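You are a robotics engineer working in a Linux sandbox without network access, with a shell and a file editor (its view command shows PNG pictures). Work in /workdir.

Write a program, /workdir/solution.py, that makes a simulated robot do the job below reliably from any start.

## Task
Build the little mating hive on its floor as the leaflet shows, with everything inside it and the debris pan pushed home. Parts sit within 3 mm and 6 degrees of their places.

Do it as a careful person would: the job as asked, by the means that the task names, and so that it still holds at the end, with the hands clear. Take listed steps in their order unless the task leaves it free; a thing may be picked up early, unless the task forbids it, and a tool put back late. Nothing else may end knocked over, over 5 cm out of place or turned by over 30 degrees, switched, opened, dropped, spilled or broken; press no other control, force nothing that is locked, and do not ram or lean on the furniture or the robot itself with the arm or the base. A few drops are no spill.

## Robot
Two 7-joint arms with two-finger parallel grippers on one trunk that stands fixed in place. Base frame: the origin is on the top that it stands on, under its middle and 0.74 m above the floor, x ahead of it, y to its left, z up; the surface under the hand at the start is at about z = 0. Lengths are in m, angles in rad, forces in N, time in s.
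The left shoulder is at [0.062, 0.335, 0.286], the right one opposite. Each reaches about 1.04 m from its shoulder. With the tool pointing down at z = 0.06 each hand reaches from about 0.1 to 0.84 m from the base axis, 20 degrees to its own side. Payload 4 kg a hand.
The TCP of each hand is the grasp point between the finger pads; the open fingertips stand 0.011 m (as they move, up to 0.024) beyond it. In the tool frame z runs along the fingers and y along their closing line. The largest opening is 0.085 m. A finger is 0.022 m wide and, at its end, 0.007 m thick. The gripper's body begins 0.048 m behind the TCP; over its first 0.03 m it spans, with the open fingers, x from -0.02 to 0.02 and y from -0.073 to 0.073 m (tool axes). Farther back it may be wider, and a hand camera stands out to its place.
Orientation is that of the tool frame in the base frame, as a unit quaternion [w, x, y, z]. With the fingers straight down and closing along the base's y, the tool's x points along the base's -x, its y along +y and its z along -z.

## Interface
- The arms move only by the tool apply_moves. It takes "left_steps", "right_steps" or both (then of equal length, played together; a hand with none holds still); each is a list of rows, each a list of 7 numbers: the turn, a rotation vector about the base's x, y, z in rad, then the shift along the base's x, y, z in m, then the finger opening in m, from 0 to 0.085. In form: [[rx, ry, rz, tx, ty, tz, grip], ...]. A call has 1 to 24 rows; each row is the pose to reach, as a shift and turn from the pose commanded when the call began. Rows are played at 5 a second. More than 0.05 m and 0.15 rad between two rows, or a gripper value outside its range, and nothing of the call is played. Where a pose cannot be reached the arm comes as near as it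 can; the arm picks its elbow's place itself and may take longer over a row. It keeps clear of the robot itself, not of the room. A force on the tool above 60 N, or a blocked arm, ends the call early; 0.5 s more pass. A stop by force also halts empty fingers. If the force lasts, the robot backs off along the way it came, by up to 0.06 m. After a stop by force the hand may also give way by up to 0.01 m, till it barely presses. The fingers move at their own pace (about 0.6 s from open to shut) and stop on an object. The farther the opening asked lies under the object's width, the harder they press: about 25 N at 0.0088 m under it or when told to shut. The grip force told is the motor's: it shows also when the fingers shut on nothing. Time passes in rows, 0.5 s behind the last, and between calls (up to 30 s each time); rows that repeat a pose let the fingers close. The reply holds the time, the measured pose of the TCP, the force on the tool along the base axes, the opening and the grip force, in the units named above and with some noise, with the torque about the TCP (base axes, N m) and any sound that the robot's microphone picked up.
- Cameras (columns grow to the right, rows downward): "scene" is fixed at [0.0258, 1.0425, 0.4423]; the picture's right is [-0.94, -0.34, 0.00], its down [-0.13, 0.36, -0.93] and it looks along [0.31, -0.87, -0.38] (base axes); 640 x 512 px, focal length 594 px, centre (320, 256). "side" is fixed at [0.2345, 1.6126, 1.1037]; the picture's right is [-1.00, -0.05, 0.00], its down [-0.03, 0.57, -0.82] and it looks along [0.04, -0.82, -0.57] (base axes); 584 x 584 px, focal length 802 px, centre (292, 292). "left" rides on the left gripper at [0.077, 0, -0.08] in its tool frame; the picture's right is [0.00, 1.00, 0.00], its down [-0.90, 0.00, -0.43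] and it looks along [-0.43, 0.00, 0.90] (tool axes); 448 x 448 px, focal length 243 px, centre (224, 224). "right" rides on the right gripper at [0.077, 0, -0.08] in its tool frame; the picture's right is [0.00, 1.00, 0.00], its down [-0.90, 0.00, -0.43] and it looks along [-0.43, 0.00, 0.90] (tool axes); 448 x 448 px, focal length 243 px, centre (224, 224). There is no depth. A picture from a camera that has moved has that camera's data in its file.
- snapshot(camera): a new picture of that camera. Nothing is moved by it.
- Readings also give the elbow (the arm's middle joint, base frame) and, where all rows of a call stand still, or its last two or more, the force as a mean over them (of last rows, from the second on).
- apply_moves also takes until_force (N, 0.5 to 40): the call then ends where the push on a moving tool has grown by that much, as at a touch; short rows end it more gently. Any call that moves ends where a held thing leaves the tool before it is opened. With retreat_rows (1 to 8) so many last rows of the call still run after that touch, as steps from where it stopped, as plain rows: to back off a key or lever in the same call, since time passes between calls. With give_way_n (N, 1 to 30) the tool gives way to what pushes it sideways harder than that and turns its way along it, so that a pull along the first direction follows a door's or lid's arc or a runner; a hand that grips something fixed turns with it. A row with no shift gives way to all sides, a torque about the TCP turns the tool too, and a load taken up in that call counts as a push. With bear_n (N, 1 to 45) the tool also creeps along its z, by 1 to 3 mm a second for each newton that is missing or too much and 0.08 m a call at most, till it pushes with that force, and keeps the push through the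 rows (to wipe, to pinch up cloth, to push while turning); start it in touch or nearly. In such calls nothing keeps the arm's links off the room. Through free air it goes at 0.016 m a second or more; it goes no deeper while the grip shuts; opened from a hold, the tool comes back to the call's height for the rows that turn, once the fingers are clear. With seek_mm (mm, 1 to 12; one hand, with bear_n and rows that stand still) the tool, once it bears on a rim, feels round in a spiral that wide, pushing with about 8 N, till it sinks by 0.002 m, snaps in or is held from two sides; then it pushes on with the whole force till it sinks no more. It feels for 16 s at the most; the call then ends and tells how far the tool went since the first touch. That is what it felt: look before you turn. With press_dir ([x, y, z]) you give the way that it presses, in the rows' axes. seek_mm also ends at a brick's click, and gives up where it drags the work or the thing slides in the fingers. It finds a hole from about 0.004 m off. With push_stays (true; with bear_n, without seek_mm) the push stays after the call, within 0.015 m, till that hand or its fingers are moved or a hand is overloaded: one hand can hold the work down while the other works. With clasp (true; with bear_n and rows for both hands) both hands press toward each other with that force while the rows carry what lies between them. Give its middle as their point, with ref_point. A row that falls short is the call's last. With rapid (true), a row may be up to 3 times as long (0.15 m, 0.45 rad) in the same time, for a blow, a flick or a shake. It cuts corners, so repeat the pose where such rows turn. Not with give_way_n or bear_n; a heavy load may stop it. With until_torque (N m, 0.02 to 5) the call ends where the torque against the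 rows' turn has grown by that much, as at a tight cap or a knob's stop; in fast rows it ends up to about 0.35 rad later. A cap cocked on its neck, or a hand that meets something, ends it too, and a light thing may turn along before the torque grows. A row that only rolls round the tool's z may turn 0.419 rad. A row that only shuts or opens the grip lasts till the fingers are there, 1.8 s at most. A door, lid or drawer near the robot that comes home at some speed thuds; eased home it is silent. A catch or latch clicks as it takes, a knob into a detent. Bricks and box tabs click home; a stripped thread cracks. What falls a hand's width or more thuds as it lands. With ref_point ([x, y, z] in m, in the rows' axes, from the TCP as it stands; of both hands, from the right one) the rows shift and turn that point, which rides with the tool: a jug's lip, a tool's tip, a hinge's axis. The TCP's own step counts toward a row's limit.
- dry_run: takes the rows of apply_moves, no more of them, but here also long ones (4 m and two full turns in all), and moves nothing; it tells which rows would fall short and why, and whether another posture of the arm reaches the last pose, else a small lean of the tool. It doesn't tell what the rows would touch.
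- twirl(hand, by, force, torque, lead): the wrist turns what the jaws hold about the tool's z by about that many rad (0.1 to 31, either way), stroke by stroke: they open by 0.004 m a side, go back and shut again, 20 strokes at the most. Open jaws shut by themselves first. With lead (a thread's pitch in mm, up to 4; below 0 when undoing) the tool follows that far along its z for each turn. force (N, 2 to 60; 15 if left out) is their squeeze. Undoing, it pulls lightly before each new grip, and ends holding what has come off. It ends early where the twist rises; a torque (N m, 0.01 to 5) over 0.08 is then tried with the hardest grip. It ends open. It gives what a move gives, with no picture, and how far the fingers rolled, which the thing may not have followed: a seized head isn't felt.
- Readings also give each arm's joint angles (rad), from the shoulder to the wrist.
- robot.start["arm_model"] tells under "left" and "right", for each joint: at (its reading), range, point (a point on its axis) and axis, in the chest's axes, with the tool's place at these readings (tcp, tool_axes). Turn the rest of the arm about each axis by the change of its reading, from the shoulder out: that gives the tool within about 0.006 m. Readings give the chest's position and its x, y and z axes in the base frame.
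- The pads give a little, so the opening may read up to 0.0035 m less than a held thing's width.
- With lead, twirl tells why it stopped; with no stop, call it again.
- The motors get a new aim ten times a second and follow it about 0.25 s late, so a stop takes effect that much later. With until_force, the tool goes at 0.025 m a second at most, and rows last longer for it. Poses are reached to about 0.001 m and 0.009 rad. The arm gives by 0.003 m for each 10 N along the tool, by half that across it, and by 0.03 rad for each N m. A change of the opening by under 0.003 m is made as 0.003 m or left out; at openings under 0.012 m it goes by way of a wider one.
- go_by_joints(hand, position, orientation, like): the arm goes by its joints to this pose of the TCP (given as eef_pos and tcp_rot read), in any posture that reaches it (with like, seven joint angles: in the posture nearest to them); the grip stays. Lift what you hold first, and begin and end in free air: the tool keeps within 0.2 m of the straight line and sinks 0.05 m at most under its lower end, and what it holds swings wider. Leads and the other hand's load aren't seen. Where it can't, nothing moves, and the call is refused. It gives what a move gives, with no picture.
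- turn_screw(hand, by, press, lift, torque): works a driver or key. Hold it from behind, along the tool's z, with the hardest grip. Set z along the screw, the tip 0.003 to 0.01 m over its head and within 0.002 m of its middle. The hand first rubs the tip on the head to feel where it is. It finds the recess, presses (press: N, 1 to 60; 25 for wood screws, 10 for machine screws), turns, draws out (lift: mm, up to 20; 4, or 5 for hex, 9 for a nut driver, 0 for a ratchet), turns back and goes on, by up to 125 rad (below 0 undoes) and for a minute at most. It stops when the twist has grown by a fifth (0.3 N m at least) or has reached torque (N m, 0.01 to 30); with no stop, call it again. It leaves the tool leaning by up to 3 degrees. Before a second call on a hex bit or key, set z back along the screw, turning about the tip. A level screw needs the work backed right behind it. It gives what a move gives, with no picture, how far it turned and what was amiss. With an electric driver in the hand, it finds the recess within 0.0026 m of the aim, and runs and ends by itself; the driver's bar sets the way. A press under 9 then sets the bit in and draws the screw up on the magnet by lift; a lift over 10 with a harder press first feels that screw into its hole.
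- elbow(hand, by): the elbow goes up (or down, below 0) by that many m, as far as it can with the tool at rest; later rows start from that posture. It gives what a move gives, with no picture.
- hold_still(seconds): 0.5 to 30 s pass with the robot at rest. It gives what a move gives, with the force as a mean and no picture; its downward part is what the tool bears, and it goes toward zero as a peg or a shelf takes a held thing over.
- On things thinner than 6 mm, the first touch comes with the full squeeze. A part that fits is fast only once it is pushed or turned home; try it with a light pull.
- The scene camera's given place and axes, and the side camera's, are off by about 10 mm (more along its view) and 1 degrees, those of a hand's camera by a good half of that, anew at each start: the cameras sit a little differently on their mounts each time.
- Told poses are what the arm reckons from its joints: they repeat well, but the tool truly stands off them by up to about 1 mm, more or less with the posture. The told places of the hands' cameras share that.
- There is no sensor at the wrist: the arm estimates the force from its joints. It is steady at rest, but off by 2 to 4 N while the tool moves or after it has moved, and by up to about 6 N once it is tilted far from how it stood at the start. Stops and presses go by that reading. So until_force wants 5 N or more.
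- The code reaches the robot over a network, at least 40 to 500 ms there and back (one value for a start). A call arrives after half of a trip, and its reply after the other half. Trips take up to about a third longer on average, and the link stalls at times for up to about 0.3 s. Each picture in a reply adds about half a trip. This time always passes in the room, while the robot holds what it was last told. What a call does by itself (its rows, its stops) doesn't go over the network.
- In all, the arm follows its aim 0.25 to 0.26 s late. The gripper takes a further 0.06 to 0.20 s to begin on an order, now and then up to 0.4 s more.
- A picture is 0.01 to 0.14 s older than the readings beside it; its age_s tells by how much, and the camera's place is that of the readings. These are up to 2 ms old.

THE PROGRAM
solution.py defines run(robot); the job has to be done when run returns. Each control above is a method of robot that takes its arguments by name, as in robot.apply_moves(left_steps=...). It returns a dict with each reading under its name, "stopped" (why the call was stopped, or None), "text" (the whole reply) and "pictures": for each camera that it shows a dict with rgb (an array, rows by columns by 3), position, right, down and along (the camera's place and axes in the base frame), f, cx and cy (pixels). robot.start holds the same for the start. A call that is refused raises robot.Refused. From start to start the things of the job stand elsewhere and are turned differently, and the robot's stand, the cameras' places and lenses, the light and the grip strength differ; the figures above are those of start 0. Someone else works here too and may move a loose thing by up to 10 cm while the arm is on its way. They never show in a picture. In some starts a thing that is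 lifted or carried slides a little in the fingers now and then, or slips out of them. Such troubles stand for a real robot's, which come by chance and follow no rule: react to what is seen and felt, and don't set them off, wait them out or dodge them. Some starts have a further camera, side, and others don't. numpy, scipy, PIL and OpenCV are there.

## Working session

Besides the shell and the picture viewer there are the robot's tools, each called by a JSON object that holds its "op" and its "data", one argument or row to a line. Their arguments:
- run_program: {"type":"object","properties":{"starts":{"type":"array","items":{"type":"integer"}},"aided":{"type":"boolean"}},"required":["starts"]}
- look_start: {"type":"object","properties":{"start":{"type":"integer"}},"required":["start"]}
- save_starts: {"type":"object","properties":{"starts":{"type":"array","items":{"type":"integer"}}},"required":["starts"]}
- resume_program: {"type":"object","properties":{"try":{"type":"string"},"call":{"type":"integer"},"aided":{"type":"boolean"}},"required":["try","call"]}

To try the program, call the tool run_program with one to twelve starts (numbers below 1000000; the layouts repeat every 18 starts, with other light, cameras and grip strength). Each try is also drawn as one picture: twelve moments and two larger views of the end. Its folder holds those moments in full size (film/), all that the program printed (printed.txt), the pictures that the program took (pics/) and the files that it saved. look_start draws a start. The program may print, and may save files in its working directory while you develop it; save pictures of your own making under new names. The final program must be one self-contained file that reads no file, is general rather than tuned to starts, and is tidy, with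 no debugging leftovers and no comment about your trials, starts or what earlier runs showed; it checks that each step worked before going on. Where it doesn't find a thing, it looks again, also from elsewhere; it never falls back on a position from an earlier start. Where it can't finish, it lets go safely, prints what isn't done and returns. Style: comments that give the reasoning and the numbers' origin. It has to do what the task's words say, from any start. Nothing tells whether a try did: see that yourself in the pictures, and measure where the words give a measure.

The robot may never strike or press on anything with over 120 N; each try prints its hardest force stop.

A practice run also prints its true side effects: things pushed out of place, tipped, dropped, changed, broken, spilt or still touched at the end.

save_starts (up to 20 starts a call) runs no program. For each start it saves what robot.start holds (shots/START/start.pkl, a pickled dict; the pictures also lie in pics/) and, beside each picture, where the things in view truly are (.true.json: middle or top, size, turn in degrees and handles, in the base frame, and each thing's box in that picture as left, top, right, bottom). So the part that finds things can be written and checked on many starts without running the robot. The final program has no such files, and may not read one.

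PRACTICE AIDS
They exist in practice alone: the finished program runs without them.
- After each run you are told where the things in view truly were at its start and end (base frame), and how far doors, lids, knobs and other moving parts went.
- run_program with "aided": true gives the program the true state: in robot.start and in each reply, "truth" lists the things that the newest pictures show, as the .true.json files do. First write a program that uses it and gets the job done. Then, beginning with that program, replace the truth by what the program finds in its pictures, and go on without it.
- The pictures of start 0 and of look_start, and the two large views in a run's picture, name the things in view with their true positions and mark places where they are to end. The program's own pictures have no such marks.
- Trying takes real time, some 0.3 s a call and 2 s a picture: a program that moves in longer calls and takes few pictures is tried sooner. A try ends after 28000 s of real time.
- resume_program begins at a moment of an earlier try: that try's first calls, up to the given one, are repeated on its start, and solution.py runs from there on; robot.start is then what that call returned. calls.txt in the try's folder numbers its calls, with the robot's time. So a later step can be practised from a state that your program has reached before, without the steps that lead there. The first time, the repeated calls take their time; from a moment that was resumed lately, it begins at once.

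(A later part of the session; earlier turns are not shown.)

{"op": "run_program", "data": {
  "starts": [400,402,405,409]
}}

```text
start 400: the program ran to its end; ended at 1810 s after 911 calls; force stops 0; side effects: none; picture: runs/038_start400/film.png
truly, at the start (base frame, m): hive floor middle [0.475, 0.086, 0.067], turned -13.0 degrees; debris pan middle [0.614, -0.123, 0.014], turned 120.0 degrees; notched side wall middle [0.732, 0.179, 0.058], turned 179.0 degrees; notched side wall middle [0.732, 0.135, 0.058], turned 179.0 degrees; entrance wall middle [0.734, 0.267, 0.058], turned 179.0 degrees; end wall middle [0.733, 0.223, 0.058], turned 179.0 degrees; wax frame middle [0.145, 0.164, 0.051], turned 175.0 degrees; wax frame middle [0.191, 0.16, 0.051], turned 175.0 degrees; wax frame middle [0.237, 0.156, 0.051], turned 175.0 degrees; queen excluder middle [0.1, 0.168, 0.057], turned 175.0 degrees; feeder middle [0.348, -0.08, 0.04], turned -159.0 degrees; bee candy middle [-0.049, 0.165, 0.017], turned 115.0 degrees; crown board middle [0.903, -0.041, 0.011], turned 88.0 degrees; queen cell middle [0.514, 0.323, 0.022], turned 69.0 degrees; entrance block middle [0.933, 0.242, 0.012], turned 38.0 degrees; hive roof middle [0.013, -0.189, 0.029], turned 2.0 degrees
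truly, at the end (base frame, m): hive floor middle [0.479, 0.102, 0.067], turned -13.0 degrees; debris pan middle [0.489, 0.076, 0.018], turned -13.0 degrees; notched side wall middle [0.482, 0.042, 0.076], turned -13.0 degrees; notched side wall middle [0.508, 0.155, 0.076], turned -13.0 degrees; entrance wall middle [0.4, 0.121, 0.076], turned -103.0 degrees; end wall middle [0.59, 0.076, 0.076], turned -103.0 degrees; wax frame middle [0.43, 0.113, 0.082], turned 167.0 degrees; wax frame middle [0.462, 0.105, 0.082], turned 167.0 degrees; wax frame middle [0.495, 0.098, 0.082], turned 167.0 degrees; queen excluder middle [0.518, 0.093, 0.076], turned 167.0 degrees; feeder middle [0.552, 0.085, 0.066], turned -13.0 degrees; bee candy middle [0.552, 0.084, 0.047], turned -13.0 degrees; crown board middle [0.494, 0.098, 0.137], turned -13.0 degrees; queen cell middle [0.446, 0.109, 0.124], turned 63.0 degrees; entrance block middle [0.389, 0.123, 0.038], turned -13.0 degrees; hive roof middle [0.496, 0.098, 0.147], turned -13.0 degrees
Trying again: the debris pan missed its slot.
The hive is built.

start 402: the program ran to its end; ended at 1745 s after 885 calls; force stops 0; side effects: none; picture: runs/038_start402/film.png
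truly, at the start (base frame, m): hive floor middle [0.126, 0.176, 0.067], turned 171.0 degrees; debris pan middle [0.454, 0.246, 0.014], turned -19.0 degrees; notched side wall middle [0.293, 0.452, 0.058], turned -86.0 degrees; notched side wall middle [0.337, 0.455, 0.058], turned -86.0 degrees; entrance wall middle [0.205, 0.446, 0.058], turned -86.0 degrees; end wall middle [0.249, 0.449, 0.058], turned -86.0 degrees; wax frame middle [0.159, -0.077, 0.051], turned -91.0 degrees; wax frame middle [0.159, -0.031, 0.051], turned -91.0 degrees; wax frame middle [0.16, 0.015, 0.051], turned -91.0 degrees; queen excluder middle [0.158, -0.123, 0.057], turned -91.0 degrees; feeder middle [0.065, -0.205, 0.04], turned 83.0 degrees; bee candy middle [0.328, -0.125, 0.017], turned 13.0 degrees; crown board middle [0.345, 0.712, 0.011], turned 87.0 degrees; queen cell middle [0.521, 0.475, 0.022], turned -80.0 degrees; entrance block middle [0.088, 0.724, 0.012], turned 46.0 degrees; hive roof middle [0.437, -0.274, 0.029], turned 177.0 degrees
truly, at the end (base frame, m): hive floor middle [0.393, 0.024, 0.067], turned 180.0 degrees; debris pan middle [0.375, 0.046, 0.018], turned 180.0 degrees; notched side wall middle [0.376, 0.081, 0.076], turned 180.0 degrees; notched side wall middle [0.376, -0.035, 0.076], turned 180.0 degrees; entrance wall middle [0.474, 0.023, 0.076], turned -90.0 degrees; end wall middle [0.279, 0.024, 0.076], turned 90.0 degrees; wax frame middle [0.409, 0.024, 0.082], turned 180.0 degrees; wax frame middle [0.442, 0.024, 0.082], turned 180.0 degrees; wax frame middle [0.376, 0.025, 0.082], turned 0.0 degrees; queen excluder middle [0.353, 0.024, 0.076], turned 0.0 degrees; feeder middle [0.318, 0.024, 0.066], turned 180.0 degrees; bee candy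 middle [0.317, 0.025, 0.047], turned 1.0 degrees; crown board middle [0.376, 0.024, 0.137], turned 180.0 degrees; queen cell middle [0.426, 0.024, 0.124], turned 43.0 degrees; entrance block middle [0.487, 0.024, 0.038], turned 0.0 degrees; hive roof middle [0.376, 0.025, 0.147], turned 0.0 degrees
Trying again: the left arm was stopped on its way (stopped (left hand): the held thing left the tool; the commanded pose is now the measured one).
The hive is built.

start 405: the program ran to its end; ended at 2292 s after 957 calls; force stops 0; side effects: none; picture: runs/038_start405/film.png
truly, at the start (base frame, m): hive floor middle [0.213, 0.01, 0.067], turned 96.0 degrees; debris pan middle [0.403, -0.046, 0.014], turned -164.0 degrees; notched side wall middle [0.237, 0.291, 0.058], turned -92.0 degrees; notched side wall middle [0.281, 0.289, 0.058], turned -92.0 degrees; entrance wall middle [0.149, 0.294, 0.058], turned -92.0 degrees; end wall middle [0.193, 0.292, 0.058], turned -92.0 degrees; wax frame middle [0.236, -0.284, 0.051], turned -92.0 degrees; wax frame middle [0.238, -0.238, 0.051], turned -92.0 degrees; wax frame middle [0.239, -0.192, 0.051], turned -92.0 degrees; queen excluder middle [0.234, -0.33, 0.057], turned -92.0 degrees; feeder middle [0.433, -0.246, 0.04], turned -73.0 degrees; bee candy middle [0.377, -0.335, 0.017], turned -109.0 degrees; crown board middle [0.386, 0.548, 0.011], turned 142.0 degrees; queen cell middle [0.508, 0.377, 0.022], turned 67.0 degrees; entrance block middle [0.062, 0.43, 0.012], turned 21.0 degrees; hive roof middle [0.476, -0.514, 0.029], turned 137.0 degrees
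truly, at the end (base frame, m): hive floor middle [0.213, 0.01, 0.067], turned 96.0 degrees; debris pan middle [0.233, 0.029, 0.018], turned 96.0 degrees; notched side wall middle [0.153, 0.019, 0.076], turned 96.0 degrees; notched side wall middle [0.268, 0.032, 0.076], turned 96.0 degrees; entrance wall middle [0.222, -0.071, 0.076], turned 6.0 degrees; end wall middle [0.2, 0.124, 0.076], turned 6.0 degrees; wax frame middle [0.218, -0.04, 0.082], turned -84.0 degrees; wax frame middle [0.215, -0.007, 0.082], turned -84.0 degrees; wax frame middle [0.211, 0.026, 0.082], turned -84.0 degrees; queen excluder middle [0.209, 0.049, 0.076], turned -84.0 degrees; feeder middle [0.204, 0.084, 0.066], turned 96.0 degrees; bee candy middle [0.205, 0.084, 0.047], turned 95.0 degrees; crown board middle [0.211, 0.027, 0.137], turned 96.0 degrees; queen cell middle [0.216, -0.022, 0.124], turned -9.0 degrees; entrance block middle [0.222, -0.083, 0.038], turned 96.0 degrees; hive roof middle [0.21, 0.025, 0.147], turned 96.0 degrees
Trying again: the right arm was stopped on its way (fell short).
The hive is built.

start 409: the program ran to its end; ended at 2341 s after 1037 calls; force stops 0; side effects: none; picture: runs/038_start409/film.png
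truly, at the start (base frame, m): hive floor middle [0.206, -0.236, 0.067], turned 90.0 degrees; debris pan middle [0.412, -0.239, 0.014], turned -88.0 degrees; notched side wall middle [0.2, 0.026, 0.058], turned -85.0 degrees; notched side wall middle [0.244, 0.03, 0.058], turned -85.0 degrees; entrance wall middle [0.113, 0.018, 0.058], turned -85.0 degrees; end wall middle [0.157, 0.022, 0.058], turned -85.0 degrees; wax frame middle [0.254, -0.491, 0.051], turned -92.0 degrees; wax frame middle [0.256, -0.445, 0.051], turned -92.0 degrees; wax frame middle [0.258, -0.399, 0.051], turned -92.0 degrees; queen excluder middle [0.252, -0.537, 0.057], turned -92.0 degrees; feeder middle [-0.002, -0.522, 0.04], turned -152.0 degrees; bee candy middle [0.183, -0.744, 0.017], turned 134.0 degrees; crown board middle [0.256, 0.287, 0.011], turned -94.0 degrees; queen cell middle [0.392, -0.094, 0.022], turned -116.0 degrees; entrance block middle [0.131, 0.236, 0.012], turned -29.0 degrees; hive roof middle [0.457, -0.718, 0.029], turned 49.0 degrees
truly, at the end (base frame, m): hive floor middle [0.441, 0.024, 0.067], turned -180.0 degrees; debris pan middle [0.425, 0.046, 0.018], turned -180.0 degrees; notched side wall middle [0.425, 0.082, 0.076], turned -180.0 degrees; notched side wall middle [0.425, -0.034, 0.076], turned -180.0 degrees; entrance wall middle [0.523, 0.025, 0.076], turned -90.0 degrees; end wall middle [0.327, 0.024, 0.076], turned -90.0 degrees; wax frame middle [0.425, 0.023, 0.082], turned 0.0 degrees; wax frame middle [0.458, 0.024, 0.082], turned 0.0 degrees; wax frame middle [0.491, 0.025, 0.082], turned 0.0 degrees; queen excluder middle [0.401, 0.024, 0.076], turned 0.0 degrees; feeder middle [0.366, 0.025, 0.066], turned 0.0 degrees;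 bee candy middle [0.366, 0.025, 0.047], turned 0.0 degrees; crown board middle [0.425, 0.024, 0.137], turned -180.0 degrees; queen cell middle [0.474, 0.025, 0.124], turned -171.0 degrees; entrance block middle [0.535, 0.025, 0.038], turned 0.0 degrees; hive roof middle [0.425, 0.024, 0.147], turned -180.0 degrees
Trying again: the candy lay 1.8 mm off the feeder's middle.
Trying again: the entrance block sits 4.2 mm and 1 degrees off its place.
Trying again: the entrance block isn't where it was let go.
Trying again: the entrance block isn't where it was.
Trying again: the way for the crown board has to be planned anew.
The hive is built.
```

```bash
cd /workdir; python3 dev/judge.py <<'EOF'
400: 479 102 67 -13;489 76 18 -13;482 42 76 -13;508 155 76 -13;400 121 76 -103;590 76 76 -103;430 113 82 167;462 105 82 167;495 98 82 167;518 93 76 167;552 85 66 -13;552 84 47 -13;494 98 137 -13;446 109 124 63;389 123 38 -13;496 98 147 -13
402: 393 24 67 180;375 46 18 180;376 81 76 180;376 -35 76 180;474 23 76 -90;279 24 76 90;409 24 82 180;442 24 82 180;376 25 82 0;353 24 76 0;318 24 66 180;317 25 47 1;376 24 137 180;426 24 124 43;487 24 38 0;376 25 147 0
405: 213 10 67 96;233 29 18 96;153 19 76 96;268 32 76 96;222 -71 76 6;200 124 76 6;218 -40 82 -84;215 -7 82 -84;211 26 82 -84;209 49 76 -84;204 84 66 96;205 84 47 95;211 27 137 96;216 -22 124 -9;222 -83 38 96;210 25 147 96
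409: 441 24 67 -180;425 46 18 -180;425 82 76 -180;425 -34 76 -180;523 25 76 -90;327 24 76 -90;425 23 82 0;458 24 82 0;491 25 82 0;401 24 76 0;366 25 66 0;366 25 47 0;425 24 137 -180;474 25 124 -171;535 25 38 0;425 24 147 -180
EOF
cmp solution.py runs/038_start409/solution.py && echo same; sed -n 1,40p solution.py; grep -n -i "start [0-9]\|trial\|earlier run\|debug\|TODO\|truth\|open(\|pickle\|NOTE" solution.py | head -20
for r in 037_start300 038_start402 038_start409 037_start332; do echo $r; cat runs/$r/printed.txt | cut -c1-120; done
```

```text
400 16 worst ['block 2.1', 'frame 1.1', 'crown 1.1'] turn 0.0
402 16 worst ['pan 1.9', 'candy 1.4', 'side 1.2'] turn 1.0
405 16 worst ['roof 1.8', 'block 1.7', 'excluder 1.2'] turn 1.0
409 16 worst ['feeder 1.1', 'candy 1.1', 'pan 1.1'] turn 0.0
same
"""Builds the mating hive on its floor, in the leaflet's order, with the two hands' cameras.

Every thing is known as a few coloured boxes.  After a look round, the things are found by their
patterns, and their poses are fitted to the edges in the pictures.  The floor is moved if the
hive can't be built where it stands.  Each part is then looked at again on the way down to it,
measured in the jaws, lined up over its seat while the other hand's camera watches from the side,
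lowered with a force stop, and checked in its place.  A step that fails is tried afresh: what has
been moved or has fallen is looked for, and taken up as it lies.
"""
import collections
import contextlib
import copy
import functools
import itertools
import math

import cv2
import numpy as np
from scipy import ndimage
from scipy.sparse.csgraph import dijkstra
from scipy.spatial import ConvexHull, KDTree
from scipy.spatial.transform import Rotation

# ----------------------------------------------------------------------------
# Poses.  A pose is a 4 x 4 matrix; lengths are in metres, angles in radians.
# ----------------------------------------------------------------------------
MM = 0.001
EX, EY, EZ = np.eye(3)
HANDS = ("left", "right")
DICE = np.random.default_rng(0)
QUARTER_TURNS = Rotation.create_group("O").as_matrix().round()


def unit(v):
    v = np.asarray(v, float)
    return v / np.linalg.norm(v, axis=-1, keepdims=True)


def turn(vector):
    """The rotation matrix of a rotation vector."""
844:def on_trial(views):
885:        with on_trial([view]):
1242:            with on_trial(views):
1280:            with on_trial(views):
1322:            with on_trial(views):
1335:            with on_trial(views):
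1464:            todo = np.flatnonzero(costs > abs(swivel) + 0.15)
1465:            if len(todo) == 0:
1467:            q, good = self.arm.solve(lines[todo], swivel)
1470:            todo, q = todo[good], q[good]
1475:            better = cost < costs[todo]
1476:            best[todo[better]], costs[todo[better]] = q[better], cost[better]
2085:            todo = np.flatnonzero((best > cost + 0.3) & (closed > -slack))
2087:            balls = placed(above[todo], finger_balls(opening))
2088:            room = np.minimum(room_from_things(balls, space.things).min(1), closed[todo])
2091:            total = np.where((room > -slack[todo]) & (lack <= 2 * slack[todo]),
2093:            openings[these[todo[total < best[todo]]]] = opening
2094:            best[todo] = np.minimum(best[todo], total)
037_start300
Trying again: the floor isn't where it was.
Trying again: the floor didn't come up.
Trying again: the jaws missed the frame.
Trying again: the jaws missed the frame.
Trying again: the left arm was stopped on its way (stopped (left hand): the held thing left the tool; the commanded pose
The hive is built.
038_start402
Trying again: the left arm was stopped on its way (stopped (left hand): the held thing left the tool; the commanded pose
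The hive is built.
038_start409
Trying again: the candy lay 1.8 mm off the feeder's middle.
Trying again: the entrance block sits 4.2 mm and 1 degrees off its place.
Trying again: the entrance block isn't where it was let go.
Trying again: the entrance block isn't where it was.
Trying again: the way for the crown board has to be planned anew.
The hive is built.
037_start332
Trying again: the entrance block sits 5.7 mm and 1 degrees off its place.
The hive is built.
```

View /workdir/runs/038_start409/film.png

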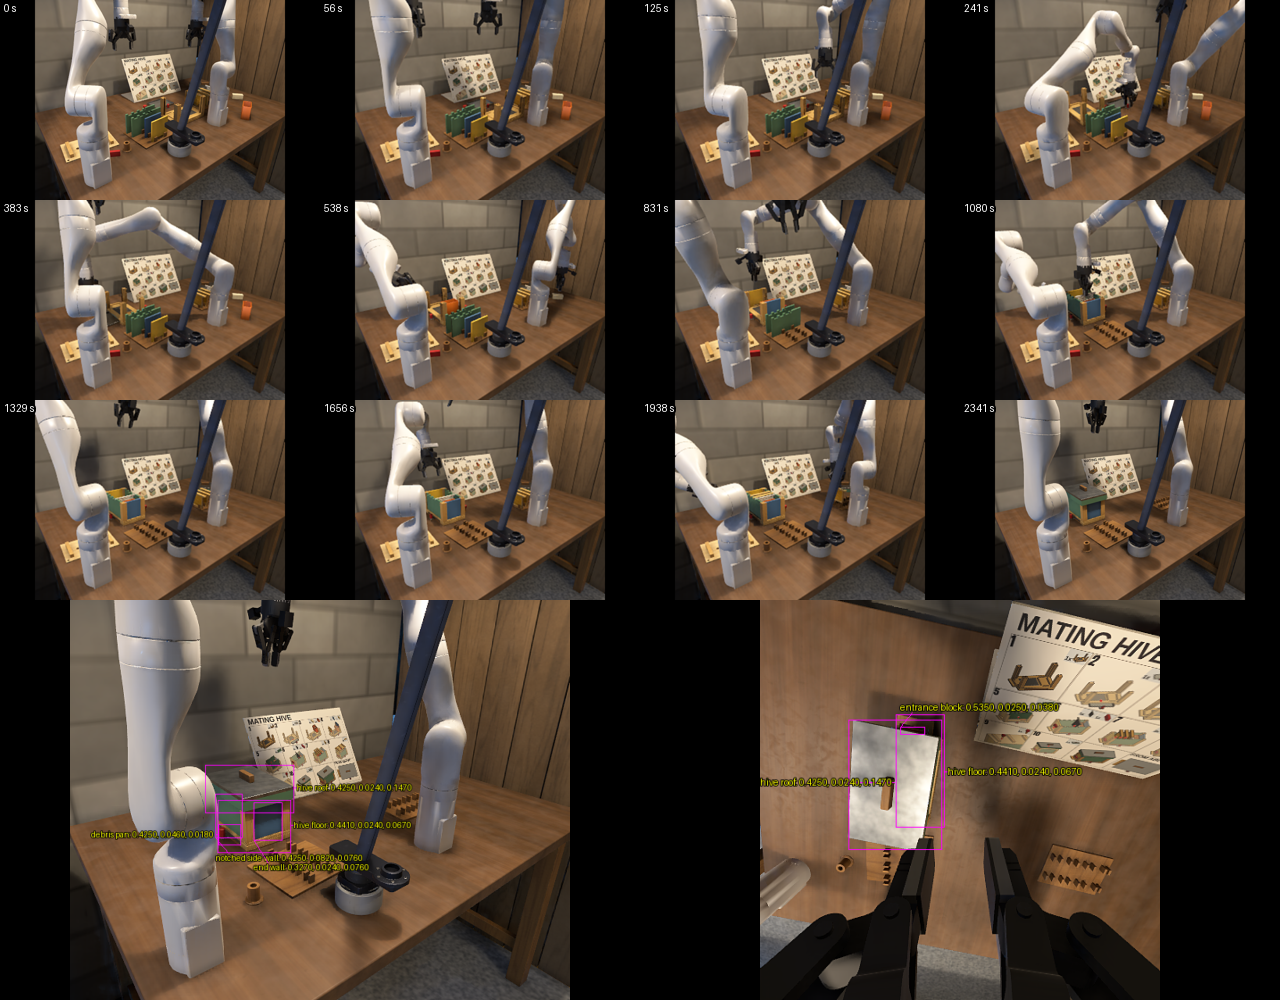

